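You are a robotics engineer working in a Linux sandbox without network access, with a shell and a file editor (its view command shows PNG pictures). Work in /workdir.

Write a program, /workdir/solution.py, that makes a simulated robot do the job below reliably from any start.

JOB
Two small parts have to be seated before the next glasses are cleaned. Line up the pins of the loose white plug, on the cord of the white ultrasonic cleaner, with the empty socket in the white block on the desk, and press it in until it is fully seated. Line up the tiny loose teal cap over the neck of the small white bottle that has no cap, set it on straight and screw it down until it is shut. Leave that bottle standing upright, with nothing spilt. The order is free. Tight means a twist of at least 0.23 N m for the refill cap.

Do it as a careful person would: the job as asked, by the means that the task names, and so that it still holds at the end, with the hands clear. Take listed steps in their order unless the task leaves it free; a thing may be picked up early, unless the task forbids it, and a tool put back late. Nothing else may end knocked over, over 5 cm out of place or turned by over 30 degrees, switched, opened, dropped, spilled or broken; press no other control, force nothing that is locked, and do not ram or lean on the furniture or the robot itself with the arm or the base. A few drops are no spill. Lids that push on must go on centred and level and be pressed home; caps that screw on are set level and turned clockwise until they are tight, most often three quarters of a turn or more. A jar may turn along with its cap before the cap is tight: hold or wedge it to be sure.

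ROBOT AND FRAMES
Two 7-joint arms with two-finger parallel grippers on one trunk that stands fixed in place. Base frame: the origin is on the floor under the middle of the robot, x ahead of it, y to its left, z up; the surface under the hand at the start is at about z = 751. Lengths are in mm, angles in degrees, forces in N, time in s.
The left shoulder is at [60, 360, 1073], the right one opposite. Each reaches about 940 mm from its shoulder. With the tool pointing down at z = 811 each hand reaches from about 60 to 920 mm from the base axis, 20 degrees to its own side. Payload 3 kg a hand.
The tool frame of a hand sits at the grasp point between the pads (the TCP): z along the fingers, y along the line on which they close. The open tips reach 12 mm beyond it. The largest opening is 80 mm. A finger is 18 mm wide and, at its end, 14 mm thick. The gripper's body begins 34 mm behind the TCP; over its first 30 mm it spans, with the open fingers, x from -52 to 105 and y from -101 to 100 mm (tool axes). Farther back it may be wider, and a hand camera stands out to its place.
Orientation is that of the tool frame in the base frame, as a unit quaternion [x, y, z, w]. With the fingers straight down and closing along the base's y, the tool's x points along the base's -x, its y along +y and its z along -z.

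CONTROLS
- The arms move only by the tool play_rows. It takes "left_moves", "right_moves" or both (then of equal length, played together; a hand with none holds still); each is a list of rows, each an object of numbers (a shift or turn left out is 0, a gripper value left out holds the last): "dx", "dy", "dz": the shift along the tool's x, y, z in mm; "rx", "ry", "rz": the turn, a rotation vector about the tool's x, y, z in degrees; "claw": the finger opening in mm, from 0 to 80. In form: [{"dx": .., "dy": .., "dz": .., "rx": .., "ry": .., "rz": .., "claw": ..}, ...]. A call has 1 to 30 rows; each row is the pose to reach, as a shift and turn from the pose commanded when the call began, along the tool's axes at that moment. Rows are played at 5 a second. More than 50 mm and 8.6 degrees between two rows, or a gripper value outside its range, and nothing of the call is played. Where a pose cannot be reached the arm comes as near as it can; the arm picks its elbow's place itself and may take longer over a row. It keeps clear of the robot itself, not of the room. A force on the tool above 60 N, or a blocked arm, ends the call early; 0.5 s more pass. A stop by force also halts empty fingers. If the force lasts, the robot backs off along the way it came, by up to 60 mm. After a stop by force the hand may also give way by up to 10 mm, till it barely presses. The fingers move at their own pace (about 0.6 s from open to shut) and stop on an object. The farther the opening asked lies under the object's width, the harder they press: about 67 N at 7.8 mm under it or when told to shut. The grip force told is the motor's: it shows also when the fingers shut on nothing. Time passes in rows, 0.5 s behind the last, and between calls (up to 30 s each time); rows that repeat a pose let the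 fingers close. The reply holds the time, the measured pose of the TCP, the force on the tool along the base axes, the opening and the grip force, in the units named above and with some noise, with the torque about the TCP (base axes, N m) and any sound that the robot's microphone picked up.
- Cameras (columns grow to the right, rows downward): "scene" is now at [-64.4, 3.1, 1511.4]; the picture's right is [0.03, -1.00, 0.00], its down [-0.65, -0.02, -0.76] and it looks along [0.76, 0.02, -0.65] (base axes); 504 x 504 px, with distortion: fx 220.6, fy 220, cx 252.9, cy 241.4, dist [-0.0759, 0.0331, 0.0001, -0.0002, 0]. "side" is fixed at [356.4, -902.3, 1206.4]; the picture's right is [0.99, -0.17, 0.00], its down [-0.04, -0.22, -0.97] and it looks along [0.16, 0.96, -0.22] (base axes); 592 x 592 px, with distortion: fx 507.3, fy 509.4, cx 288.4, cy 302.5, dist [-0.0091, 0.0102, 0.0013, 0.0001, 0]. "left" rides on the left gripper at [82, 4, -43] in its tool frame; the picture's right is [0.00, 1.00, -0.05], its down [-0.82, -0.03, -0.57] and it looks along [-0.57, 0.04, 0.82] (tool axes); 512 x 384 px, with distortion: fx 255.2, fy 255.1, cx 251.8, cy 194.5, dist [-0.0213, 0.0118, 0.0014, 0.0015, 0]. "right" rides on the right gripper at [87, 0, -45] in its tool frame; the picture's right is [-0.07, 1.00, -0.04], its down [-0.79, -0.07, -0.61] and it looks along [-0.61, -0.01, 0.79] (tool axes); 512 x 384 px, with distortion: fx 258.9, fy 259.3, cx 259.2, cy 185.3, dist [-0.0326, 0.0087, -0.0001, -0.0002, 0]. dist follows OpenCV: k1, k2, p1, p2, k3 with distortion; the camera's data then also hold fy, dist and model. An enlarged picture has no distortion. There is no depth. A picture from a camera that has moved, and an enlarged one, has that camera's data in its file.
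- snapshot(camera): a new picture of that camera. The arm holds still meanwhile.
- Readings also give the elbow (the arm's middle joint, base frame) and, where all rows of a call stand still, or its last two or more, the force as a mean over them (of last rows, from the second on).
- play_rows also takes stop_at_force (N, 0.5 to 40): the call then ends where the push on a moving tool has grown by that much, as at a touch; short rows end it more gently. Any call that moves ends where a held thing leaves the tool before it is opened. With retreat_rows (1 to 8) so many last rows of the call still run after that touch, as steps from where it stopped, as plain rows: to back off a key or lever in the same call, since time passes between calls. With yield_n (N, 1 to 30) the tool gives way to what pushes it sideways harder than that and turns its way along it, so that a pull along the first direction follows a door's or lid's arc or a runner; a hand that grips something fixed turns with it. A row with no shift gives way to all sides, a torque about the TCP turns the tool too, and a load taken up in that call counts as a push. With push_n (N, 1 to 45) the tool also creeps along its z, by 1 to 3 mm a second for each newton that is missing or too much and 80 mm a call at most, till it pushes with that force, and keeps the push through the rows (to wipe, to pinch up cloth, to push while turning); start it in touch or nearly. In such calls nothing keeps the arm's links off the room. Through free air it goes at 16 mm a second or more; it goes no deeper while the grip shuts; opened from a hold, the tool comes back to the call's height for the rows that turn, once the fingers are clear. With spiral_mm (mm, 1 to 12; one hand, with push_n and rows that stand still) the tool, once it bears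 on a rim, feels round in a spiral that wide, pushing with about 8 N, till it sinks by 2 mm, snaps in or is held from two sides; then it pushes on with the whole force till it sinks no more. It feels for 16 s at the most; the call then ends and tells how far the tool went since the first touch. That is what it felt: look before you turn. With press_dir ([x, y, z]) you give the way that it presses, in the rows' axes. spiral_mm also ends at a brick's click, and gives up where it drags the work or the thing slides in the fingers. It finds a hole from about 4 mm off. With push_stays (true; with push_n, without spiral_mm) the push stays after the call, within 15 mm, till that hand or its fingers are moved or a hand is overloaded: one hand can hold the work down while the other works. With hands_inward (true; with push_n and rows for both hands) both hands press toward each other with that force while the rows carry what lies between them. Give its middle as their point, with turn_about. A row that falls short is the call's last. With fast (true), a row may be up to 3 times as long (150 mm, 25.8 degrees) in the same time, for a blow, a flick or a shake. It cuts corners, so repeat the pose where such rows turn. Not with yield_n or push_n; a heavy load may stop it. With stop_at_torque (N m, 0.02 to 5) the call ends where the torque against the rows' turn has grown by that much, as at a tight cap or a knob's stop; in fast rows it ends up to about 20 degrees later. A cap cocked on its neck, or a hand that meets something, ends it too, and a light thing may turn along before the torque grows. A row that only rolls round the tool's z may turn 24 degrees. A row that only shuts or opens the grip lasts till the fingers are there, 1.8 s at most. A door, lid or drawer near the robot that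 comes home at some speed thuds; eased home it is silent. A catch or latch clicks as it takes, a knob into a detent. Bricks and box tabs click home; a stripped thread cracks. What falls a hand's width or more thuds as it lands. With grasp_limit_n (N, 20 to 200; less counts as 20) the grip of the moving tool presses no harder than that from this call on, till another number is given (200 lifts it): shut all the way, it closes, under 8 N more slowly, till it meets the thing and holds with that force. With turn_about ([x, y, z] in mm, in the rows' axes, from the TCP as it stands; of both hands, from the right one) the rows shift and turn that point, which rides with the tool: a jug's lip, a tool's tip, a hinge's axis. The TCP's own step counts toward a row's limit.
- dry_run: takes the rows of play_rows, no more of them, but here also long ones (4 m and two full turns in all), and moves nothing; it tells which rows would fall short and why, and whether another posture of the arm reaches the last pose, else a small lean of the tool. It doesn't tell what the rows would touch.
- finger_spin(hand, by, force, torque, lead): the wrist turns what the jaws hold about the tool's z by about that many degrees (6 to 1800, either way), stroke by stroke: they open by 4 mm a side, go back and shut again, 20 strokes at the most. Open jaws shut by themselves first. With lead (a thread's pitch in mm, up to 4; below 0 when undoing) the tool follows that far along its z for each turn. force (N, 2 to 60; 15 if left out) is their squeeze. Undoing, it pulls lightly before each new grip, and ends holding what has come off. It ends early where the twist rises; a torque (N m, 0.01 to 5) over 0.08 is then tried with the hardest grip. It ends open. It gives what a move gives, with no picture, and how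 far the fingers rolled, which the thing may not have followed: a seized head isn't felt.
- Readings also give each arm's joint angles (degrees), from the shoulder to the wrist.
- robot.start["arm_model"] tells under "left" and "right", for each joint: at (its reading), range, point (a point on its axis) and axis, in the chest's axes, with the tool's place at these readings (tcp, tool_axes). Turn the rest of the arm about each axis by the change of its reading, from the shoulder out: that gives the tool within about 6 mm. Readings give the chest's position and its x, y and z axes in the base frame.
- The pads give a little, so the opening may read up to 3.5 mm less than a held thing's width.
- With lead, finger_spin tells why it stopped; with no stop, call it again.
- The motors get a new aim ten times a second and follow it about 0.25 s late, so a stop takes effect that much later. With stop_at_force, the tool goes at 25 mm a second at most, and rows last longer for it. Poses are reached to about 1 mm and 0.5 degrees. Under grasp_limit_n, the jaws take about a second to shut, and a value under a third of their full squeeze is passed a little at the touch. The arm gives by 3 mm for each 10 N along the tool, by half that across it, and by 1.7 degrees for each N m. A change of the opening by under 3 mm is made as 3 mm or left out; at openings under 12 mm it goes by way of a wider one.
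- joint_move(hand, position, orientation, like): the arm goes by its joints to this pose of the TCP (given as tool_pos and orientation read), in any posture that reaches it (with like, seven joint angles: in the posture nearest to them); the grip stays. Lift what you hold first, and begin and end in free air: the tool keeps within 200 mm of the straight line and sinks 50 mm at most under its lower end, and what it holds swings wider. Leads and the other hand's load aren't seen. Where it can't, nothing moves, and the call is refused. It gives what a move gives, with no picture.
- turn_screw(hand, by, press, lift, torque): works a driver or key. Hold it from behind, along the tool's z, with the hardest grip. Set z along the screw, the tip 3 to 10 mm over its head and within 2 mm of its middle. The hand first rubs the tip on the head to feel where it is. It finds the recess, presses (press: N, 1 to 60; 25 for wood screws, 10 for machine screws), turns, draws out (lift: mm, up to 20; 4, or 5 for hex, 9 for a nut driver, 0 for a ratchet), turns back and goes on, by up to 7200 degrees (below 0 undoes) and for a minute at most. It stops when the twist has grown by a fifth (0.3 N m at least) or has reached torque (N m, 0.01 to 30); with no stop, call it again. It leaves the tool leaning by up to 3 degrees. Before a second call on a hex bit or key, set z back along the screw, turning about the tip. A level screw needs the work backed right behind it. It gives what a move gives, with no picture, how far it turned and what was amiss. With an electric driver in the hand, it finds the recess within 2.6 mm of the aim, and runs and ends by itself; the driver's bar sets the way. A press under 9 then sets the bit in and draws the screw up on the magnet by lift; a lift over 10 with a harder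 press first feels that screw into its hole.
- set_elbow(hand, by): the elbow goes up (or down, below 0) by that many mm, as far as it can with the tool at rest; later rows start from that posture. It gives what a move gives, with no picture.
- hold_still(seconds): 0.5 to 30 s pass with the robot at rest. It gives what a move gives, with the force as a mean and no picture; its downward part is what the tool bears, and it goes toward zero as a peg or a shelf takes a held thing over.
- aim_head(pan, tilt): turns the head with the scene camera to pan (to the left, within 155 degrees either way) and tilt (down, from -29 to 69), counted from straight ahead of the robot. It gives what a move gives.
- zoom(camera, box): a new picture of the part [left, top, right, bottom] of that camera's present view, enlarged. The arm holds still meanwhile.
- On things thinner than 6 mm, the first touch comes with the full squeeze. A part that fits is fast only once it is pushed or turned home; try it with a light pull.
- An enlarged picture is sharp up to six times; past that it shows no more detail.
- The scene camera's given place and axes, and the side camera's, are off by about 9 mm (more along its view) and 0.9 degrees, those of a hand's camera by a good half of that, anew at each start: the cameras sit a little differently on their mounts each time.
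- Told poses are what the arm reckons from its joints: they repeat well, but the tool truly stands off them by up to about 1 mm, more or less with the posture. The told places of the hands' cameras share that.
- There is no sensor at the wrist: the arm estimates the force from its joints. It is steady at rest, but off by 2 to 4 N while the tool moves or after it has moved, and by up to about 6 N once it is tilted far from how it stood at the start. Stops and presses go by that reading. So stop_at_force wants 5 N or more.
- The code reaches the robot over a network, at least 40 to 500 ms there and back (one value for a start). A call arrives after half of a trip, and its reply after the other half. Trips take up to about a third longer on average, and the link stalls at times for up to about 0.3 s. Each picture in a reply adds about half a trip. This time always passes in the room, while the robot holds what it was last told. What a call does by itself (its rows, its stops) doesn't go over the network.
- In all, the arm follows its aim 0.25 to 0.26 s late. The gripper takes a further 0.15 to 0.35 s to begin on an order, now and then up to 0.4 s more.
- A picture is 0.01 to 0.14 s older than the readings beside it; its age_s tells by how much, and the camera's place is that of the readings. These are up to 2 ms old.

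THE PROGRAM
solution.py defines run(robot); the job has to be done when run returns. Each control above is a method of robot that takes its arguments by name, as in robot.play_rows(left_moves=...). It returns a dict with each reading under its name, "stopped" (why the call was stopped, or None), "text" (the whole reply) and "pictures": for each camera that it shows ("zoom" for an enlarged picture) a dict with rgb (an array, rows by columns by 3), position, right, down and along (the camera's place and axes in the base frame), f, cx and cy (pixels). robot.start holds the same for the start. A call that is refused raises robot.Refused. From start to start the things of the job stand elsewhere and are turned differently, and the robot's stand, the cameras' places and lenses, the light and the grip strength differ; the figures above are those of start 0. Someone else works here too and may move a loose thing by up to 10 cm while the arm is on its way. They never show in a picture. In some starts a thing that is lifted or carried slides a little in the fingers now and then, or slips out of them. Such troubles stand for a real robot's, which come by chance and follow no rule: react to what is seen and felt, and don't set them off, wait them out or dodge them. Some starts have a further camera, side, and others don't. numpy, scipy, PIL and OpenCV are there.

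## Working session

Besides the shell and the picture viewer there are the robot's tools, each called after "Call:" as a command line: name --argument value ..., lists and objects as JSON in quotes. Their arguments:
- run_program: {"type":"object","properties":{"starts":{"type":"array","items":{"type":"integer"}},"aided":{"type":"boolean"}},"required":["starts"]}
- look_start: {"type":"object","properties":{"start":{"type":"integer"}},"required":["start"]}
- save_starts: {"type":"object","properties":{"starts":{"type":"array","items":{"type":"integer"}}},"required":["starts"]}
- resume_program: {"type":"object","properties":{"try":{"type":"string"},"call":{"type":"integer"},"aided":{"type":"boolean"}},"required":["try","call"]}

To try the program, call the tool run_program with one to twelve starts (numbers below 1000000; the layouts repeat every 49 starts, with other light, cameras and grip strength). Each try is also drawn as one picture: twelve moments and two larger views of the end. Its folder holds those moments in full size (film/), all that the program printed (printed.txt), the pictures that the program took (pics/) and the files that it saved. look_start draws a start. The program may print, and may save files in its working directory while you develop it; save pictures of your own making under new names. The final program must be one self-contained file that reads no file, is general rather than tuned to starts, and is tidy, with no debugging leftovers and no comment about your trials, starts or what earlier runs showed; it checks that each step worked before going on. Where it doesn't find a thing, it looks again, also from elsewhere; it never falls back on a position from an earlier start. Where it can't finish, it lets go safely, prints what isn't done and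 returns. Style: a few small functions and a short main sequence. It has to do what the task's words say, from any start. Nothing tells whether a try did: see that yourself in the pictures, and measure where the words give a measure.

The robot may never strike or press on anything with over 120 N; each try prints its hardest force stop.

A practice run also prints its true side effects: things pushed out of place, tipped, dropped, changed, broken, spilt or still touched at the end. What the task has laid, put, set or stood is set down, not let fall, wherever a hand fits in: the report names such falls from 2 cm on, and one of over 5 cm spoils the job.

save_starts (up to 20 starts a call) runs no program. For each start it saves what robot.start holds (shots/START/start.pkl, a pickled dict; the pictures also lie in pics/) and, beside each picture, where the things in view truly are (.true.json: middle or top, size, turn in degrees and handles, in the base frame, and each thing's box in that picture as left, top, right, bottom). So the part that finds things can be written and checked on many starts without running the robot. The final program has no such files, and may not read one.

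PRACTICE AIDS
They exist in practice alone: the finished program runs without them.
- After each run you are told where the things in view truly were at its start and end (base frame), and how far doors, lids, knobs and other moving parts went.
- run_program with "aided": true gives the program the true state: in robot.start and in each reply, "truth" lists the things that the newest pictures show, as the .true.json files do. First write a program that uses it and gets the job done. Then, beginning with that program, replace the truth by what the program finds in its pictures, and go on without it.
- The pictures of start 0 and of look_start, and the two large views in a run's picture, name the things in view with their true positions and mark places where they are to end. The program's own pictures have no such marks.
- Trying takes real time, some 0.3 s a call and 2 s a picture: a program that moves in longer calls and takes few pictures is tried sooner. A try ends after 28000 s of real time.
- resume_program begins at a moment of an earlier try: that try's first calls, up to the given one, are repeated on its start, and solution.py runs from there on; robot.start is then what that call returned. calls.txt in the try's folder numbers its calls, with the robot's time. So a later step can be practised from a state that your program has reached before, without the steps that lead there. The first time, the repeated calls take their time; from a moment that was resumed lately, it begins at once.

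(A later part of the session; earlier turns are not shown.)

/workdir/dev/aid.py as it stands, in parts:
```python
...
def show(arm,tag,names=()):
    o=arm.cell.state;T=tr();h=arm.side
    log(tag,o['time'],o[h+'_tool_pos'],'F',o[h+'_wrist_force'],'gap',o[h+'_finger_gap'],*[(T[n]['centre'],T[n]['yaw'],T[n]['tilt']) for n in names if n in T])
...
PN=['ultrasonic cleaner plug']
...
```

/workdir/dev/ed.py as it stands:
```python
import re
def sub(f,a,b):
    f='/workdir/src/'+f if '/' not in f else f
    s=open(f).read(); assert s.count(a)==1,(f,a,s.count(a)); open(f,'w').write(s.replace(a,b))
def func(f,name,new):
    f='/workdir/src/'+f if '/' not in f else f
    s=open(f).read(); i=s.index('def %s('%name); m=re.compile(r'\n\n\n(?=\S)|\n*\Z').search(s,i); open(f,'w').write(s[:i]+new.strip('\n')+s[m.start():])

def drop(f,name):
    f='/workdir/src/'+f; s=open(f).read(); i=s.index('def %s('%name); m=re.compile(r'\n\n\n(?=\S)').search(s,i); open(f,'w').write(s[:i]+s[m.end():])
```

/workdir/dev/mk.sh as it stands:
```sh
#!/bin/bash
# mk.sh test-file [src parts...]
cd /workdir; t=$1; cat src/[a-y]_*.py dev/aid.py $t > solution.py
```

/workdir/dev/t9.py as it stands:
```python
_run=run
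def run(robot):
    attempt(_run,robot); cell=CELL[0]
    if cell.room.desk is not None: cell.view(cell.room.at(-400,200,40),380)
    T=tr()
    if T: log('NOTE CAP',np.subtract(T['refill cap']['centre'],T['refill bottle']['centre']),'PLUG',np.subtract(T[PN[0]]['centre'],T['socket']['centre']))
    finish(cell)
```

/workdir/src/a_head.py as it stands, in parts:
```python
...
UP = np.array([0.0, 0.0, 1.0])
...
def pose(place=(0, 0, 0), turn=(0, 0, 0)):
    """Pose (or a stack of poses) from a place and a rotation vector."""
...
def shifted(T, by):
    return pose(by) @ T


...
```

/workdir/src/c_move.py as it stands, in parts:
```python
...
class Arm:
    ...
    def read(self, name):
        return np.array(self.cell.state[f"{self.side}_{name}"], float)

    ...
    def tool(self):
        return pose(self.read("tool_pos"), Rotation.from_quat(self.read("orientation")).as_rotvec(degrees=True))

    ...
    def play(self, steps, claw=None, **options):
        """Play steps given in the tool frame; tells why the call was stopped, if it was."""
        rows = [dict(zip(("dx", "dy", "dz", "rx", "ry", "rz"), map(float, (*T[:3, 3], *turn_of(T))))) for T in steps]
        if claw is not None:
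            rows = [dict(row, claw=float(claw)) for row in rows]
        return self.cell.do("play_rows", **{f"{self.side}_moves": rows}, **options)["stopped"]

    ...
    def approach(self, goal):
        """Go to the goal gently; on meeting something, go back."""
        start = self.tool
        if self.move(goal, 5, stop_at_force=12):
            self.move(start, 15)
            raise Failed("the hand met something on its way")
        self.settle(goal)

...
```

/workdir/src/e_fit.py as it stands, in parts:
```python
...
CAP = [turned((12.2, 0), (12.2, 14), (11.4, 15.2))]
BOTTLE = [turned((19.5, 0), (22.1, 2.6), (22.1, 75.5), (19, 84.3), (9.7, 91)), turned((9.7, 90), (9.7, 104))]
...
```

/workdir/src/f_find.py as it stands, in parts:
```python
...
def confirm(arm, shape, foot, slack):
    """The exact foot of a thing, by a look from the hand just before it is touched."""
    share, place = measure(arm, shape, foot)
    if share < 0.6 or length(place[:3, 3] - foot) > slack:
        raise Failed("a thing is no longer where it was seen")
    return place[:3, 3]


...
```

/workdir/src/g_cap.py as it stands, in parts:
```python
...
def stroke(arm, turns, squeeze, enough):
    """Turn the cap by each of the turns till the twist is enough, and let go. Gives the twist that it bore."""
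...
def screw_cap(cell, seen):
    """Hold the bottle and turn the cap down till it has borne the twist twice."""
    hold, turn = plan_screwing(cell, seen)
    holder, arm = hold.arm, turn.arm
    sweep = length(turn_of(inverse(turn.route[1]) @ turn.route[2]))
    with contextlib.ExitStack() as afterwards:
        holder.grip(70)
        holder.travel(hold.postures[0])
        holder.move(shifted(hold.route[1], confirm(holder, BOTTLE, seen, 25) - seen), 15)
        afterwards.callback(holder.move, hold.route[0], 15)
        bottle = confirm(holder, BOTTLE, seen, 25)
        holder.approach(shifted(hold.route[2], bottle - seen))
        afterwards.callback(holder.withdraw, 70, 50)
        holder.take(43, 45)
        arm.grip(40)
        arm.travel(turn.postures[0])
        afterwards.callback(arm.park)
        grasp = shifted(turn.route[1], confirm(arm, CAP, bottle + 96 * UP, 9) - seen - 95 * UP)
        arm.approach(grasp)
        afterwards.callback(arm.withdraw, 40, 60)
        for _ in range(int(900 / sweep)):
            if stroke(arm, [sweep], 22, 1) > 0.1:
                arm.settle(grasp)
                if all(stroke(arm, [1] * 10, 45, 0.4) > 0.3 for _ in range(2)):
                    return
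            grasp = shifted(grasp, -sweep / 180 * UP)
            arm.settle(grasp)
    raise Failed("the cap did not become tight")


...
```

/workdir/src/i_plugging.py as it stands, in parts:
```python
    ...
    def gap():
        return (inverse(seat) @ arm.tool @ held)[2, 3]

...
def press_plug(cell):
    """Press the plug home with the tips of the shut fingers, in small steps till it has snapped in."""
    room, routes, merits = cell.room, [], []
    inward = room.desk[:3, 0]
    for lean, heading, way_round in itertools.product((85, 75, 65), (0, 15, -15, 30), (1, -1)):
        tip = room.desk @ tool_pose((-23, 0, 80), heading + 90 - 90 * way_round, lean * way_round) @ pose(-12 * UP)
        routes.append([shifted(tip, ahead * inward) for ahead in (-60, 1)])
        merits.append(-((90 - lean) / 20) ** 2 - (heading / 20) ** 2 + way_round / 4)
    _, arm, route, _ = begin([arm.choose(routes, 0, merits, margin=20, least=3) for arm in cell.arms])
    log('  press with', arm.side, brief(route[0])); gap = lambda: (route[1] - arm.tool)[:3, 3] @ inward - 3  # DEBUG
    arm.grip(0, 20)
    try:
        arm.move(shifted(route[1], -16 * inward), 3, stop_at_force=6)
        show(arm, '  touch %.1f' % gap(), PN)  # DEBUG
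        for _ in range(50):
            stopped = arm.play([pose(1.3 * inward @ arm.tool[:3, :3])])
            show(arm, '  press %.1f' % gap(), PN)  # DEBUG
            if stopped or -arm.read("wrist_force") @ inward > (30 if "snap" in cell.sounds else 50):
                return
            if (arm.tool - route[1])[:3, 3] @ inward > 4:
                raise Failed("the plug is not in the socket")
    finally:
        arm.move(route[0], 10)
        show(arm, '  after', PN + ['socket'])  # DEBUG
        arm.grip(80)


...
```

```bash
cd /workdir && python - <<'E'
exec(open('dev/ed.py').read())
sub('i_plugging.py','''        for _ in range(50):
            stopped = arm.play([pose(1.3 * inward @ arm.tool[:3, :3])])
            show(arm, '  press %.1f' % gap(), PN)  # DEBUG
            if stopped or -arm.read("wrist_force") @ inward > (30 if "snap" in cell.sounds else 50):
                return
''','''        enough = 52
        for _ in range(60):
            stopped = arm.play([pose(1.3 * inward @ arm.tool[:3, :3])])
            show(arm, '  press %.1f' % gap(), PN)  # DEBUG
            force = -arm.read("wrist_force") @ inward
            if "snap" in cell.sounds:
                enough = np.clip(force + 11, 30, enough)
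            if stopped or force > enough:
                return
''')
sub('i_plugging.py','in small steps till it has snapped in.','in small steps till it has snapped in and gives no more.')
sub('g_cap.py','if all(stroke(arm, [1] * 10, 45, 0.4) > 0.3 for _ in range(2)):','if all(stroke(arm, [1] * degrees, 45, 0.38) > 0.28 for degrees in (32, 10)):')
sub('g_cap.py','''        bottle = confirm(holder, BOTTLE, seen, 25)
        holder.approach(shifted(hold.route[2], bottle - seen))
''','''        aside = (confirm(holder, BOTTLE, seen, 25) - seen) * (1, 1, 0)
        holder.approach(shifted(hold.route[2], aside))
''')
sub('g_cap.py','confirm(arm, CAP, bottle + 96 * UP, 9)','confirm(arm, CAP, seen + aside + 95 * UP, 9)')
E
diff -r src src_bak_090; dev/mk.sh dev/t9.py; grep -c thud runs/090_start{511,514,525}/long.txt; grep -E "thud|TROUBLE|set_cap|hook|rearrange|fit_cap" runs/090_start514/long.txt | cut -c1-200
```

```text
diff -r src/g_cap.py src_bak_090/g_cap.py
154,155c154,155
<         aside = (confirm(holder, BOTTLE, seen, 25) - seen) * (1, 1, 0)
<         holder.approach(shifted(hold.route[2], aside))
---
>         bottle = confirm(holder, BOTTLE, seen, 25)
>         holder.approach(shifted(hold.route[2], bottle - seen))
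161c161
<         grasp = shifted(turn.route[1], confirm(arm, CAP, seen + aside + 95 * UP, 9) - seen - 95 * UP)
---
>         grasp = shifted(turn.route[1], confirm(arm, CAP, bottle + 96 * UP, 9) - seen - 95 * UP)
167c167
<                 if all(stroke(arm, [1] * degrees, 45, 0.38) > 0.28 for degrees in (32, 10)):
---
>                 if all(stroke(arm, [1] * 10, 45, 0.4) > 0.3 for _ in range(2)):
diff -r src/i_plugging.py src_bak_090/i_plugging.py
193c193
<     """Press the plug home with the tips of the shut fingers, in small steps till it has snapped in and gives no more."""
---
>     """Press the plug home with the tips of the shut fingers, in small steps till it has snapped in."""
206,207c206
<         enough = 52
<         for _ in range(60):
---
>         for _ in range(50):
210,213c209
<             force = -arm.read("wrist_force") @ inward
<             if "snap" in cell.sounds:
<                 enough = np.clip(force + 11, 30, enough)
<             if stopped or force > enough:
---
>             if stopped or -arm.read("wrist_force") @ inward > (30 if "snap" in cell.sounds else 50):
runs/090_start511/long.txt:1
runs/090_start514/long.txt:0
runs/090_start525/long.txt:1
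TROUBLE plug_in the plug has slid in the fingers 
#348 fit_cap Fit(1.00 [520.6 -85.8 753.8] z[0.02 0.01 1.  ] h180) hollow 1.00 
#369 rearrange_cap   
#386 fit_cap Fit(0.99 [506.5  45.6 754. ] z[0.03 0.01 1.  ] h-180) hollow 1.00 
#409 set_cap FAILED what the hand carried slipped out or got caught
TROUBLE shut_bottle what the hand carried slipped out or got caught 
#428 fit_cap Fit(1.00 [507.3  48.  767. ] z[ 0.07 -1.    0.01] h177) hollow 0.64 
#449 rearrange_cap   
#465 fit_cap Fit(1.00 [507.3  41.2 754.1] z[0.01 0.   1.  ] h180) hollow 1.00 
#492 set_cap FAILED what the hand carried slipped out or got caught
TROUBLE shut_bottle what the hand carried slipped out or got caught 
#511 fit_cap Fit(0.99 [518.8  11.8 770.1] z[-0.02  0.   -1.  ] h-0) hollow 0.41 
#531 rearrange_cap   
#547 fit_cap Fit(0.84 [515.7  43.  768.3] z[-0.08  0.99 -0.14] h2) hollow 0.43 
#568 rearrange_cap   
#584 fit_cap Fit(1.00 [510.   43.7 754.1] z[0.01 0.01 1.  ] h180) hollow 1.00 
#618 hook True held [-0.   0.1 15.4] z[-0.  0. -1.] h-40 turn 0 depth -7.7 
#620 set_cap   
```

Call:
run_program --starts '[519,532,536,537,539,540,547,548,552,556,557,561]' --aided true

```text
start 519: the program ran to its end; ended at 708 s after 502 calls; force stops 0; side effects: none; picture: runs/091_start519/film.png
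truly, at the start (base frame, mm): ultrasonic cleaner plug middle [559.0, -14.0, 772.0], turned 135.0 degrees; socket middle [817.0, -124.0, 829.0], turned -91.0 degrees; refill bottle middle [427.0, 160.0, 801.0], turned 101.0 degrees; cleaner start button middle [576.0, 216.0, 833.0], slid to -0.0 (shut 0.0, open 2.0); cleaner lid middle [638.0, 275.0, 842.0], turned to -0.0 degrees (shut 0.0, open 98.0); ultrasonic cleaner middle [628.0, 275.0, 791.0], turned -91.0 degrees; keyboard middle [816.0, 201.0, 1037.0], turned -89.0 degrees; refill cap middle [574.0, 569.0, 850.0], turned -147.0 degrees; computer mouse middle [977.0, 27.0, 1045.0], turned -106.0 degrees; empty refill bottle middle [574.0, 569.0, 802.0], turned -147.0 degrees; ultrasonic cleaner cord middle [651.0, 44.0, 778.0]; reading glasses middle [774.0, 173.0, 771.0], turned -83.0 degrees; lens brush middle [732.0, 463.0, 757.0], turned -57.0 degrees; measuring jug middle [426.0, 626.0, 821.0], turned -36.0 degrees
truly, at the end (base frame, mm): ultrasonic cleaner plug middle [804.0, -123.0, 829.0], turned -91.0 degrees; socket middle [817.0, -124.0, 829.0], turned -91.0 degrees; refill bottle middle [429.0, 164.0, 801.0], turned 105.0 degrees; refill cap middle [574.0, 569.0, 850.0], turned -147.0 degrees; measuring jug middle [426.0, 626.0, 821.0], turned -36.0 degrees; empty refill bottle middle [574.0, 569.0, 802.0], turned -147.0 degrees
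truly, parts that move: cleaner start button slides from 0 (shut) to 2 (open) mm: -0 at the start, -0 to -0 on the way, -0 at the end; cleaner lid turns from 0 (shut) to 98 (open) degrees: -0 at the start, -0 to -0 on the way, -0 at the end; reading glasses left temple turns from 84 (shut) to 0 (open) degrees: 0 at the start, 0 to 0 on the way, 0 at the end; desk lamp switch slides from 0 (shut) to 2 (open) mm: -0 at the start, -0 to -0 on the way, -0 at the end; reading glasses right temple turns from 88 (shut) to 0 (open) degrees: 0 at the start, 0 to 0 on the way, 0 at the end; computer power button slides from 0 (shut) to 2 (open) mm: -0 at the start, -0 to -0 on the way, -0 at the end; top pedestal drawer slides from 0 (shut) to 455 (open) mm: 0 at the start, 0 to 0 on the way, 0 at the end; middle pedestal drawer slides from 0 (shut) to 455 (open) mm: 0 at the start, 0 to 0 on the way, 0 at the end
shut_bottle, try 1: the cap did not become tight

start 532: the program ran to its end; ended at 511 s after 357 calls; force stops 0; side effects: none; picture: runs/091_start532/film.png
truly, at the start (base frame, mm): ultrasonic cleaner plug middle [767.0, -6.0, 778.0], turned 16.0 degrees; socket middle [904.0, -199.0, 836.0], turned -93.0 degrees; refill bottle middle [540.0, 263.0, 807.0], turned 150.0 degrees; refill cap middle [681.0, 500.0, 856.0], turned -142.0 degrees; cleaner lid middle [737.0, 205.0, 849.0], turned to -0.0 degrees (shut 0.0, open 98.0); empty refill bottle middle [681.0, 500.0, 809.0], turned -142.0 degrees; cleaner start button middle [673.0, 148.0, 839.0], slid to -0.0 (shut 0.0, open 2.0); ultrasonic cleaner middle [726.0, 205.0, 798.0], turned -93.0 degrees; measuring jug middle [543.0, 638.0, 828.0], turned -78.0 degrees; keyboard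 middle [940.0, 142.0, 1045.0], turned -96.0 degrees
truly, at the end (base frame, mm): ultrasonic cleaner plug middle [890.0, -198.0, 835.0], turned -93.0 degrees; socket middle [904.0, -199.0, 836.0], turned -93.0 degrees; refill bottle middle [540.0, 262.0, 807.0], turned 149.0 degrees; refill cap middle [540.0, 262.0, 855.0], turned 90.0 degrees; measuring jug middle [543.0, 638.0, 828.0], turned -78.0 degrees; refill cap middle [681.0, 500.0, 856.0], turned -142.0 degrees
truly, parts that move: cleaner lid turns from 0 (shut) to 98 (open) degrees: -0 at the start, -0 to -0 on the way, -0 at the end; cleaner start button slides from 0 (shut) to 2 (open) mm: -0 at the start, -0 to -0 on the way, -0 at the end; reading glasses left temple turns from 84 (shut) to 0 (open) degrees: 0 at the start, 0 to 0 on the way, 0 at the end; desk lamp switch slides from 0 (shut) to 2 (open) mm: -0 at the start, -0 to -0 on the way, -0 at the end; reading glasses right temple turns from 88 (shut) to 0 (open) degrees: 0 at the start, 0 to 0 on the way, 0 at the end; computer power button slides from 0 (shut) to 2 (open) mm: -0 at the start, -0 to -0 on the way, -0 at the end; top pedestal drawer slides from 0 (shut) to 455 (open) mm: 0 at the start, 0 to 0 on the way, 0 at the end; middle pedestal drawer slides from 0 (shut) to 455 (open) mm: 0 at the start, 0 to 0 on the way, 0 at the end

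start 536: the program ran to its end; ended at 681 s after 442 calls; force stops 0; side effects: none; picture: runs/091_start536/film.png
truly, at the start (base frame, mm): ultrasonic cleaner plug middle [830.0, 50.0, 770.0], turned 69.0 degrees; socket middle [917.0, -78.0, 829.0], turned -86.0 degrees; refill bottle middle [561.0, 285.0, 801.0], turned 112.0 degrees; cleaner start button middle [649.0, 240.0, 833.0], slid to -0.0 (shut 0.0, open 2.0); cleaner lid middle [706.0, 304.0, 842.0], turned to -0.0 degrees (shut 0.0, open 98.0); keyboard middle [889.0, 246.0, 1039.0], turned -84.0 degrees; ultrasonic cleaner middle [695.0, 304.0, 792.0], turned -86.0 degrees; refill cap middle [615.0, 608.0, 850.0], turned -102.0 degrees; refill cap middle [523.0, 17.0, 757.0], turned -88.0 degrees; empty refill bottle middle [615.0, 608.0, 803.0], turned -102.0 degrees
truly, at the end (base frame, mm): ultrasonic cleaner plug middle [904.0, -79.0, 829.0], turned -86.0 degrees; socket middle [917.0, -78.0, 829.0], turned -86.0 degrees; refill bottle middle [560.0, 282.0, 801.0], turned 110.0 degrees; measuring jug middle [446.0, 631.0, 822.0], turned -103.0 degrees; refill cap middle [615.0, 608.0, 850.0], turned -102.0 degrees; refill cap middle [560.0, 282.0, 849.0], turned 107.0 degrees
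truly, parts that move: cleaner start button slides from 0 (shut) to 2 (open) mm: -0 at the start, -0 to -0 on the way, -0 at the end; cleaner lid turns from 0 (shut) to 98 (open) degrees: -0 at the start, -0 to -0 on the way, -0 at the end; reading glasses left temple turns from 84 (shut) to 0 (open) degrees: 0 at the start, 0 to 0 on the way, 0 at the end; reading glasses right temple turns from 88 (shut) to 0 (open) degrees: 0 at the start, 0 to 0 on the way, 0 at the end; computer power button slides from 0 (shut) to 2 (open) mm: -0 at the start, -0 to -0 on the way, -0 at the end; desk lamp switch slides from 0 (shut) to 2 (open) mm: -0 at the start, -0 to -0 on the way, -0 at the end; top pedestal drawer slides from 0 (shut) to 455 (open) mm: 0 at the start, 0 to 0 on the way, 0 at the end; middle pedestal drawer slides from 0 (shut) to 455 (open) mm: 0 at the start, 0 to 0 on the way, 0 at the end

start 537: the program ran to its end; ended at 683 s after 417 calls; force stops 0; side effects: none; picture: runs/091_start537/film.png
truly, at the start (base frame, mm): ultrasonic cleaner plug middle [571.0, 15.0, 770.0], turned 94.0 degrees; socket middle [830.0, -181.0, 827.0], turned -94.0 degrees; refill bottle middle [328.0, 5.0, 799.0], turned 136.0 degrees; cleaner start button middle [607.0, 170.0, 831.0], slid to -0.0 (shut 0.0, open 2.0); keyboard middle [849.0, 181.0, 1035.0], turned -99.0 degrees; cleaner lid middle [672.0, 226.0, 840.0], turned to -0.0 degrees (shut 0.0, open 98.0); ultrasonic cleaner middle [661.0, 227.0, 789.0], turned -94.0 degrees
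truly, at the end (base frame, mm): ultrasonic cleaner plug middle [817.0, -180.0, 827.0], turned -94.0 degrees; socket middle [830.0, -181.0, 827.0], turned -94.0 degrees; refill bottle middle [330.0, 8.0, 799.0], turned 120.0 degrees; measuring jug middle [451.0, 599.0, 819.0], turned -96.0 degrees; refill cap middle [620.0, 521.0, 847.0], turned -131.0 degrees
truly, parts that move: cleaner start button slides from 0 (shut) to 2 (open) mm: -0 at the start, -0 to -0 on the way, -0 at the end; cleaner lid turns from 0 (shut) to 98 (open) degrees: -0 at the start, -0 to -0 on the way, -0 at the end; reading glasses left temple turns from 84 (shut) to 0 (open) degrees: 0 at the start, 0 to 0 on the way, 0 at the end; desk lamp switch slides from 0 (shut) to 2 (open) mm: -0 at the start, -0 to -0 on the way, -0 at the end; reading glasses right temple turns from 88 (shut) to 0 (open) degrees: 0 at the start, 0 to 0 on the way, 0 at the end; top pedestal drawer slides from 0 (shut) to 455 (open) mm: 0 at the start, 0 to 0 on the way, 0 at the end; middle pedestal drawer slides from 0 (shut) to 455 (open) mm: 0 at the start, 0 to 0 on the way, 0 at the end
shut_bottle, try 1: joint_move was refused: it found no way there; nothing moved

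start 539: the program ran to its end; ended at 1446 s after 917 calls; force stops 0; side effects: none; picture: runs/091_start539/film.png
truly, at the start (base frame, mm): ultrasonic cleaner plug middle [588.0, -30.0, 773.0], turned -140.0 degrees; socket middle [845.0, -198.0, 831.0], turned -86.0 degrees; refill bottle middle [306.0, 183.0, 803.0], turned 168.0 degrees; cleaner lid middle [633.0, 183.0, 845.0], turned to -0.0 degrees (shut 0.0, open 98.0); keyboard middle [834.0, 110.0, 1041.0], turned -95.0 degrees; refill cap middle [555.0, 468.0, 852.0], turned -111.0 degrees; cleaner start button middle [576.0, 119.0, 835.0], slid to -0.0 (shut 0.0, open 2.0); ultrasonic cleaner cord middle [653.0, -8.0, 803.0]; ultrasonic cleaner middle [622.0, 183.0, 794.0], turned -86.0 degrees; refill cap middle [455.0, -96.0, 759.0], turned -89.0 degrees; empty refill bottle middle [555.0, 468.0, 805.0], turned -111.0 degrees; lens brush middle [687.0, 353.0, 759.0], turned -26.0 degrees; monitor screen middle [906.0, 523.0, 1259.0], turned to -0.0 degrees (shut 0.0, open 15.0); measuring jug middle [382.0, 492.0, 824.0], turned -65.0 degrees; computer power button middle [935.0, 266.0, 898.0], slid to -0.0 (shut 0.0, open 2.0); monitor middle [945.0, 527.0, 1120.0], turned -86.0 degrees
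truly, at the end (base frame, mm): ultrasonic cleaner plug middle [831.0, -199.0, 831.0], turned -88.0 degrees; socket middle [845.0, -198.0, 831.0], turned -86.0 degrees; refill bottle middle [309.0, 186.0, 803.0], turned 168.0 degrees; refill cap middle [555.0, 468.0, 852.0], turned -111.0 degrees; measuring jug middle [382.0, 492.0, 824.0], turned -65.0 degrees; empty refill bottle middle [555.0, 468.0, 805.0], turned -111.0 degrees
truly, parts that move: cleaner lid turns from 0 (shut) to 98 (open) degrees: -0 at the start, -0 to -0 on the way, -0 at the end; cleaner start button slides from 0 (shut) to 2 (open) mm: -0 at the start, -0 to -0 on the way, -0 at the end; monitor screen turns from 0 (shut) to 15 (open) degrees: -0 at the start, -0 to -0 on the way, -0 at the end; computer power button slides from 0 (shut) to 2 (open) mm: -0 at the start, -0 to -0 on the way, -0 at the end; reading glasses left temple turns from 84 (shut) to 0 (open) degrees: 0 at the start, 0 to 0 on the way, 0 at the end; desk lamp switch slides from 0 (shut) to 2 (open) mm: -0 at the start, -0 to -0 on the way, -0 at the end; reading glasses right temple turns from 88 (shut) to 0 (open) degrees: 0 at the start, 0 to 0 on the way, 0 at the end; top pedestal drawer slides from 0 (shut) to 455 (open) mm: 0 at the start, 0 to 0 on the way, 0 at the end
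plug_in, try 1: the plug has turned in the fingers
plug_in, try 2: the plug was not found
plug_in, try 3: the plug could not be laid within reach

start 540: the program ran to its end; ended at 650 s after 397 calls; force stops 0; side effects: none; picture: runs/091_start540/film.png
truly, at the start (base frame, mm): ultrasonic cleaner plug middle [862.0, -32.0, 765.0], turned 83.0 degrees; socket middle [861.0, -240.0, 824.0], turned -88.0 degrees; refill bottle middle [355.0, 170.0, 796.0], turned 70.0 degrees; refill cap middle [577.0, 440.0, 845.0], turned -120.0 degrees; cleaner lid middle [662.0, 148.0, 838.0], turned to -0.0 degrees (shut 0.0, open 98.0); empty refill bottle middle [577.0, 440.0, 798.0], turned -120.0 degrees; cleaner start button middle [603.0, 86.0, 828.0], slid to -0.0 (shut 0.0, open 2.0); ultrasonic cleaner middle [651.0, 148.0, 787.0], turned -88.0 degrees; keyboard middle [891.0, 73.0, 1033.0], turned -102.0 degrees; lens brush middle [736.0, 353.0, 752.0], turned -22.0 degrees; monitor screen middle [947.0, 479.0, 1252.0], turned to -0.0 degrees (shut 0.0, open 15.0); refill cap middle [465.0, -137.0, 752.0], turned -48.0 degrees; monitor middle [985.0, 481.0, 1113.0], turned -88.0 degrees; funnel middle [596.0, 514.0, 770.0], turned -57.0 degrees; measuring jug middle [434.0, 526.0, 817.0], turned -88.0 degrees; computer power button middle [967.0, 221.0, 891.0], slid to -0.0 (shut 0.0, open 2.0)
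truly, at the end (base frame, mm): ultrasonic cleaner plug middle [847.0, -241.0, 824.0], turned -89.0 degrees; socket middle [861.0, -240.0, 824.0], turned -88.0 degrees; refill bottle middle [358.0, 171.0, 796.0], turned 70.0 degrees; measuring jug middle [434.0, 526.0, 817.0], turned -88.0 degrees; refill cap middle [577.0, 440.0, 845.0], turned -120.0 degrees; empty refill bottle middle [577.0, 440.0, 798.0], turned -120.0 degrees
truly, parts that move: cleaner lid turns from 0 (shut) to 98 (open) degrees: -0 at the start, -0 to -0 on the way, -0 at the end; cleaner start button slides from 0 (shut) to 2 (open) mm: -0 at the start, -0 to -0 on the way, -0 at the end; monitor screen turns from 0 (shut) to 15 (open) degrees: -0 at the start, -0 to -0 on the way, -0 at the end; computer power button slides from 0 (shut) to 2 (open) mm: -0 at the start, -0 to -0 on the way, -0 at the end; reading glasses left temple turns from 84 (shut) to 0 (open) degrees: 0 at the start, 0 to 0 on the way, 0 at the end; reading glasses right temple turns from 88 (shut) to 0 (open) degrees: 0 at the start, 0 to 0 on the way, 0 at the end; top pedestal drawer slides from 0 (shut) to 455 (open) mm: 0 at the start, 0 to 0 on the way, 0 at the end; middle pedestal drawer slides from 0 (shut) to 455 (open) mm: 0 at the start, 0 to 0 on the way, 0 at the end

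start 547: the program ran to its end; ended at 828 s after 567 calls; force stops 0; side effects: none; picture: runs/091_start547/film.png
truly, at the start (base frame, mm): ultrasonic cleaner plug middle [875.0, 89.0, 772.0], turned 45.0 degrees; socket middle [922.0, -52.0, 832.0], turned -83.0 degrees; refill bottle middle [575.0, 62.0, 804.0], turned -82.0 degrees; cleaner start button middle [636.0, 251.0, 836.0], slid to -0.0 (shut 0.0, open 2.0); cleaner lid middle [690.0, 318.0, 845.0], turned to -0.0 degrees (shut 0.0, open 98.0); ultrasonic cleaner middle [679.0, 316.0, 794.0], turned -83.0 degrees; keyboard middle [876.0, 270.0, 1042.0], turned -81.0 degrees; refill cap middle [528.0, 9.0, 759.0], turned -68.0 degrees; lens brush middle [664.0, 480.0, 760.0], turned 34.0 degrees; refill cap middle [578.0, 603.0, 852.0], turned -123.0 degrees
truly, at the end (base frame, mm): ultrasonic cleaner plug middle [908.0, -54.0, 832.0], turned -83.0 degrees; socket middle [922.0, -52.0, 832.0], turned -83.0 degrees; refill bottle middle [575.0, 66.0, 804.0], turned -83.0 degrees; refill cap middle [578.0, 603.0, 852.0], turned -123.0 degrees; measuring jug middle [429.0, 674.0, 824.0], turned -83.0 degrees
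truly, parts that move: cleaner start button slides from 0 (shut) to 2 (open) mm: -0 at the start, -0 to -0 on the way, -0 at the end; cleaner lid turns from 0 (shut) to 98 (open) degrees: -0 at the start, -0 to -0 on the way, -0 at the end; reading glasses left temple turns from 84 (shut) to 0 (open) degrees: 0 at the start, 0 to 0 on the way, 0 at the end; desk lamp switch slides from 0 (shut) to 2 (open) mm: -0 at the start, -0 to -0 on the way, -0 at the end; reading glasses right temple turns from 88 (shut) to 0 (open) degrees: 0 at the start, 0 to 0 on the way, 0 at the end; computer power button slides from 0 (shut) to 2 (open) mm: -0 at the start, -0 to -0 on the way, -0 at the end; top pedestal drawer slides from 0 (shut) to 455 (open) mm: 0 at the start, 0 to 0 on the way, 0 at the end; middle pedestal drawer slides from 0 (shut) to 455 (open) mm: 0 at the start, 0 to 0 on the way, 0 at the end
plug_in, try 1: the plug has turned in the fingers

start 548: the program ran to its end; ended at 788 s after 440 calls; force stops 0; side effects: none; picture: runs/091_start548/film.png
truly, at the start (base frame, mm): ultrasonic cleaner plug middle [730.0, -90.0, 775.0], turned -149.0 degrees; socket middle [972.0, -150.0, 834.0], turned -88.0 degrees; refill bottle middle [457.0, 129.0, 806.0], turned 178.0 degrees; cleaner start button middle [712.0, 175.0, 838.0], slid to -0.0 (shut 0.0, open 2.0); cleaner lid middle [771.0, 238.0, 847.0], turned to -0.0 degrees (shut 0.0, open 98.0); refill cap middle [586.0, -63.0, 761.0], turned -104.0 degrees; keyboard middle [953.0, 175.0, 1042.0], turned -86.0 degrees; ultrasonic cleaner middle [760.0, 237.0, 796.0], turned -88.0 degrees; ultrasonic cleaner cord middle [767.0, 2.0, 775.0]
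truly, at the end (base frame, mm): ultrasonic cleaner plug middle [959.0, -150.0, 834.0], turned -88.0 degrees; socket middle [972.0, -150.0, 834.0], turned -88.0 degrees; refill bottle middle [460.0, 131.0, 806.0], turned 179.0 degrees
truly, parts that move: cleaner start button slides from 0 (shut) to 2 (open) mm: -0 at the start, -0 to -0 on the way, -0 at the end; cleaner lid turns from 0 (shut) to 98 (open) degrees: -0 at the start, -0 to -0 on the way, -0 at the end; reading glasses left temple turns from 84 (shut) to 0 (open) degrees: 0 at the start, 0 to 0 on the way, 0 at the end; reading glasses right temple turns from 88 (shut) to 0 (open) degrees: 0 at the start, 0 to 0 on the way, 0 at the end; desk lamp switch slides from 0 (shut) to 2 (open) mm: -0 at the start, -0 to -0 on the way, -0 at the end; top pedestal drawer slides from 0 (shut) to 455 (open) mm: 0 at the start, 0 to 0 on the way, 0 at the end; middle pedestal drawer slides from 0 (shut) to 455 (open) mm: 0 at the start, 0 to 0 on the way, 0 at the end

start 552: the program ran to its end; ended at 725 s after 404 calls; force stops 0; side effects: none; picture: runs/091_start552/film.png
truly, at the start (base frame, mm): ultrasonic cleaner plug middle [746.0, -56.0, 762.0], turned -43.0 degrees; socket middle [909.0, -231.0, 821.0], turned -93.0 degrees; refill bottle middle [535.0, 182.0, 793.0], turned -49.0 degrees; cleaner lid middle [743.0, 173.0, 834.0], turned to -0.0 degrees (shut 0.0, open 98.0); cleaner start button middle [679.0, 116.0, 825.0], slid to -0.0 (shut 0.0, open 2.0); refill cap middle [680.0, 480.0, 842.0], turned -110.0 degrees; ultrasonic cleaner middle [732.0, 174.0, 784.0], turned -93.0 degrees; refill cap middle [527.0, -88.0, 748.0], turned -54.0 degrees; ultrasonic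 cleaner cord middle [748.0, -59.0, 771.0]; keyboard middle [934.0, 75.0, 1031.0], turned -96.0 degrees; empty refill bottle middle [680.0, 480.0, 795.0], turned -110.0 degrees; lens brush middle [749.0, 375.0, 749.0], turned -54.0 degrees
truly, at the end (base frame, mm): ultrasonic cleaner plug middle [896.0, -230.0, 821.0], turned -93.0 degrees; socket middle [909.0, -231.0, 821.0], turned -93.0 degrees; refill bottle middle [537.0, 184.0, 793.0], turned -49.0 degrees; measuring jug middle [547.0, 569.0, 814.0], turned -93.0 degrees
truly, parts that move: cleaner lid turns from 0 (shut) to 98 (open) degrees: -0 at the start, -0 to -0 on the way, -0 at the end; cleaner start button slides from 0 (shut) to 2 (open) mm: -0 at the start, -0 to -0 on the way, -0 at the end; reading glasses left temple turns from 84 (shut) to 0 (open) degrees: 0 at the start, 0 to 0 on the way, 0 at the end; desk lamp switch slides from 0 (shut) to 2 (open) mm: -0 at the start, -0 to -0 on the way, -0 at the end; reading glasses right temple turns from 88 (shut) to 0 (open) degrees: 0 at the start, 0 to 0 on the way, 0 at the end; top pedestal drawer slides from 0 (shut) to 455 (open) mm: 0 at the start, 0 to 0 on the way, 0 at the end; computer power button slides from 0 (shut) to 2 (open) mm: -0 at the start, -0 to -0 on the way, -0 at the end; middle pedestal drawer slides from 0 (shut) to 455 (open) mm: 0 at the start, 0 to 0 on the way, 0 at the end

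start 556: the program ran to its end; ended at 2601 s after 1757 calls; force stops 0; side effects: none; picture: runs/091_start556/film.png
truly, at the start (base frame, mm): ultrasonic cleaner plug middle [700.0, 9.0, 763.0], turned 101.0 degrees; socket middle [919.0, -172.0, 820.0], turned -91.0 degrees; refill bottle middle [505.0, 48.0, 792.0], turned 152.0 degrees; cleaner start button middle [676.0, 166.0, 824.0], slid to -0.0 (shut 0.0, open 2.0); cleaner lid middle [738.0, 226.0, 834.0], turned to -0.0 degrees (shut 0.0, open 98.0); keyboard middle [916.0, 139.0, 1030.0], turned -90.0 degrees; refill cap middle [536.0, -66.0, 748.0], turned -110.0 degrees; ultrasonic cleaner middle [727.0, 226.0, 783.0], turned -91.0 degrees; refill cap middle [666.0, 534.0, 841.0], turned -137.0 degrees
truly, at the end (base frame, mm): ultrasonic cleaner plug middle [738.0, -77.0, 770.0], turned 109.0 degrees; socket middle [919.0, -172.0, 820.0], turned -91.0 degrees; refill bottle middle [505.0, 47.0, 792.0], turned 152.0 degrees; measuring jug middle [502.0, 658.0, 813.0], turned -38.0 degrees; refill cap middle [666.0, 534.0, 841.0], turned -137.0 degrees
truly, parts that move: cleaner start button slides from 0 (shut) to 2 (open) mm: -0 at the start, -0 to -0 on the way, -0 at the end; cleaner lid turns from 0 (shut) to 98 (open) degrees: -0 at the start, -0 to -0 on the way, -0 at the end; reading glasses left temple turns from 84 (shut) to 0 (open) degrees: 0 at the start, 0 to 0 on the way, 0 at the end; desk lamp switch slides from 0 (shut) to 2 (open) mm: -0 at the start, -0 to -0 on the way, -0 at the end; reading glasses right temple turns from 88 (shut) to 0 (open) degrees: 0 at the start, 0 to 0 on the way, 0 at the end; top pedestal drawer slides from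 0 (shut) to 455 (open) mm: 0 at the start, 0 to 0 on the way, 0 at the end; computer power button slides from 0 (shut) to 2 (open) mm: -0 at the start, -0 to -0 on the way, -0 at the end; middle pedestal drawer slides from 0 (shut) to 455 (open) mm: 0 at the start, 0 to 0 on the way, 0 at the end
plug_in, try 1: the plug has turned in the fingers
plug_in, try 2: the plug is no longer where it was seen
plug_in, try 3: the plug was not found
plug_in, try 4: the plug was not found
plug_in, try 5: the plug was not found
plug_in, try 6: the plug was not found
plug_in, try 7: the plug was not found
plug_in, try 8: the plug could not be laid within reach
plug_in, try 9: the fingers missed what they should take
plug_in, try 10: the plug could not be laid within reach
plug_in, try 11: the plug was not found
plug_in, try 12: the plug was not found
Not done: the plug is not seated in the socket.

start 557: the program ran to its end; ended at 943 s after 576 calls; force stops 0; side effects: none; picture: runs/091_start557/film.png
truly, at the start (base frame, mm): ultrasonic cleaner plug middle [631.0, 26.0, 763.0], turned -35.0 degrees; socket middle [796.0, -62.0, 822.0], turned -87.0 degrees; refill bottle middle [342.0, 104.0, 794.0], turned -75.0 degrees; keyboard middle [779.0, 270.0, 1032.0], turned -81.0 degrees; cleaner lid middle [587.0, 322.0, 836.0], turned to -0.0 degrees (shut 0.0, open 98.0); monitor power button middle [861.0, 443.0, 1117.0], slid to -0.0 (shut 0.0, open 2.0); cleaner start button middle [529.0, 258.0, 826.0], slid to -0.0 (shut 0.0, open 2.0); ultrasonic cleaner middle [576.0, 321.0, 785.0], turned -87.0 degrees
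truly, at the end (base frame, mm): ultrasonic cleaner plug middle [782.0, -62.0, 822.0], turned -87.0 degrees; socket middle [796.0, -62.0, 822.0], turned -87.0 degrees; refill bottle middle [339.0, 108.0, 794.0], turned -76.0 degrees; refill cap middle [508.0, 623.0, 843.0], turned -91.0 degrees; empty refill bottle middle [508.0, 623.0, 796.0], turned -91.0 degrees
truly, parts that move: cleaner lid turns from 0 (shut) to 98 (open) degrees: -0 at the start, -0 to -0 on the way, -0 at the end; monitor power button slides from 0 (shut) to 2 (open) mm: -0 at the start, -0 to -0 on the way, -0 at the end; cleaner start button slides from 0 (shut) to 2 (open) mm: -0 at the start, -0 to -0 on the way, -0 at the end; reading glasses left temple turns from 84 (shut) to 0 (open) degrees: 0 at the start, 0 to 0 on the way, 0 at the end; desk lamp switch slides from 0 (shut) to 2 (open) mm: -0 at the start, -0 to -0 on the way, -0 at the end; reading glasses right temple turns from 88 (shut) to 0 (open) degrees: 0 at the start, 0 to 0 on the way, 0 at the end; top pedestal drawer slides from 0 (shut) to 455 (open) mm: 0 at the start, 0 to 0 on the way, 0 at the end; middle pedestal drawer slides from 0 (shut) to 455 (open) mm: 0 at the start, 0 to 0 on the way, 0 at the end

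start 561: the program ran to its end; ended at 683 s after 488 calls; force stops 0; side effects: none; picture: runs/091_start561/film.png
truly, at the start (base frame, mm): ultrasonic cleaner plug middle [604.0, 25.0, 775.0], turned 160.0 degrees; socket middle [775.0, -187.0, 834.0], turned -95.0 degrees; refill bottle middle [328.0, 119.0, 806.0], turned -169.0 degrees; cleaner start button middle [558.0, 169.0, 838.0], slid to -0.0 (shut 0.0, open 2.0); cleaner lid middle [625.0, 223.0, 847.0], turned to -0.0 degrees (shut 0.0, open 98.0); keyboard middle [817.0, 144.0, 1042.0], turned -96.0 degrees; ultrasonic cleaner middle [614.0, 224.0, 796.0], turned -95.0 degrees; computer mouse middle [948.0, -60.0, 1048.0], turned -104.0 degrees; ultrasonic cleaner cord middle [663.0, 57.0, 783.0]; refill cap middle [394.0, -47.0, 761.0], turned -119.0 degrees
truly, at the end (base frame, mm): ultrasonic cleaner plug middle [762.0, -186.0, 834.0], turned -95.0 degrees; socket middle [775.0, -187.0, 834.0], turned -95.0 degrees; refill bottle middle [331.0, 121.0, 806.0], turned -168.0 degrees; refill cap middle [572.0, 523.0, 855.0], turned -88.0 degrees; measuring jug middle [482.0, 679.0, 826.0], turned -44.0 degrees; empty refill bottle middle [572.0, 523.0, 807.0], turned -88.0 degrees
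truly, parts that move: cleaner start button slides from 0 (shut) to 2 (open) mm: -0 at the start, -0 to -0 on the way, -0 at the end; cleaner lid turns from 0 (shut) to 98 (open) degrees: -0 at the start, -0 to -0 on the way, -0 at the end; reading glasses left temple turns from 84 (shut) to 0 (open) degrees: 0 at the start, 0 to 0 on the way, 0 at the end; desk lamp switch slides from 0 (shut) to 2 (open) mm: -0 at the start, -0 to -0 on the way, -0 at the end; top pedestal drawer slides from 0 (shut) to 455 (open) mm: 0 at the start, 0 to 0 on the way, 0 at the end; reading glasses right temple turns from 88 (shut) to 0 (open) degrees: 0 at the start, 0 to 0 on the way, 0 at the end; computer power button slides from 0 (shut) to 2 (open) mm: -0 at the start, -0 to -0 on the way, -0 at the end; middle pedestal drawer slides from 0 (shut) to 455 (open) mm: 0 at the start, 0 to 0 on the way, 0 at the end
plug_in, try 1: the plug has slid in the fingers
```

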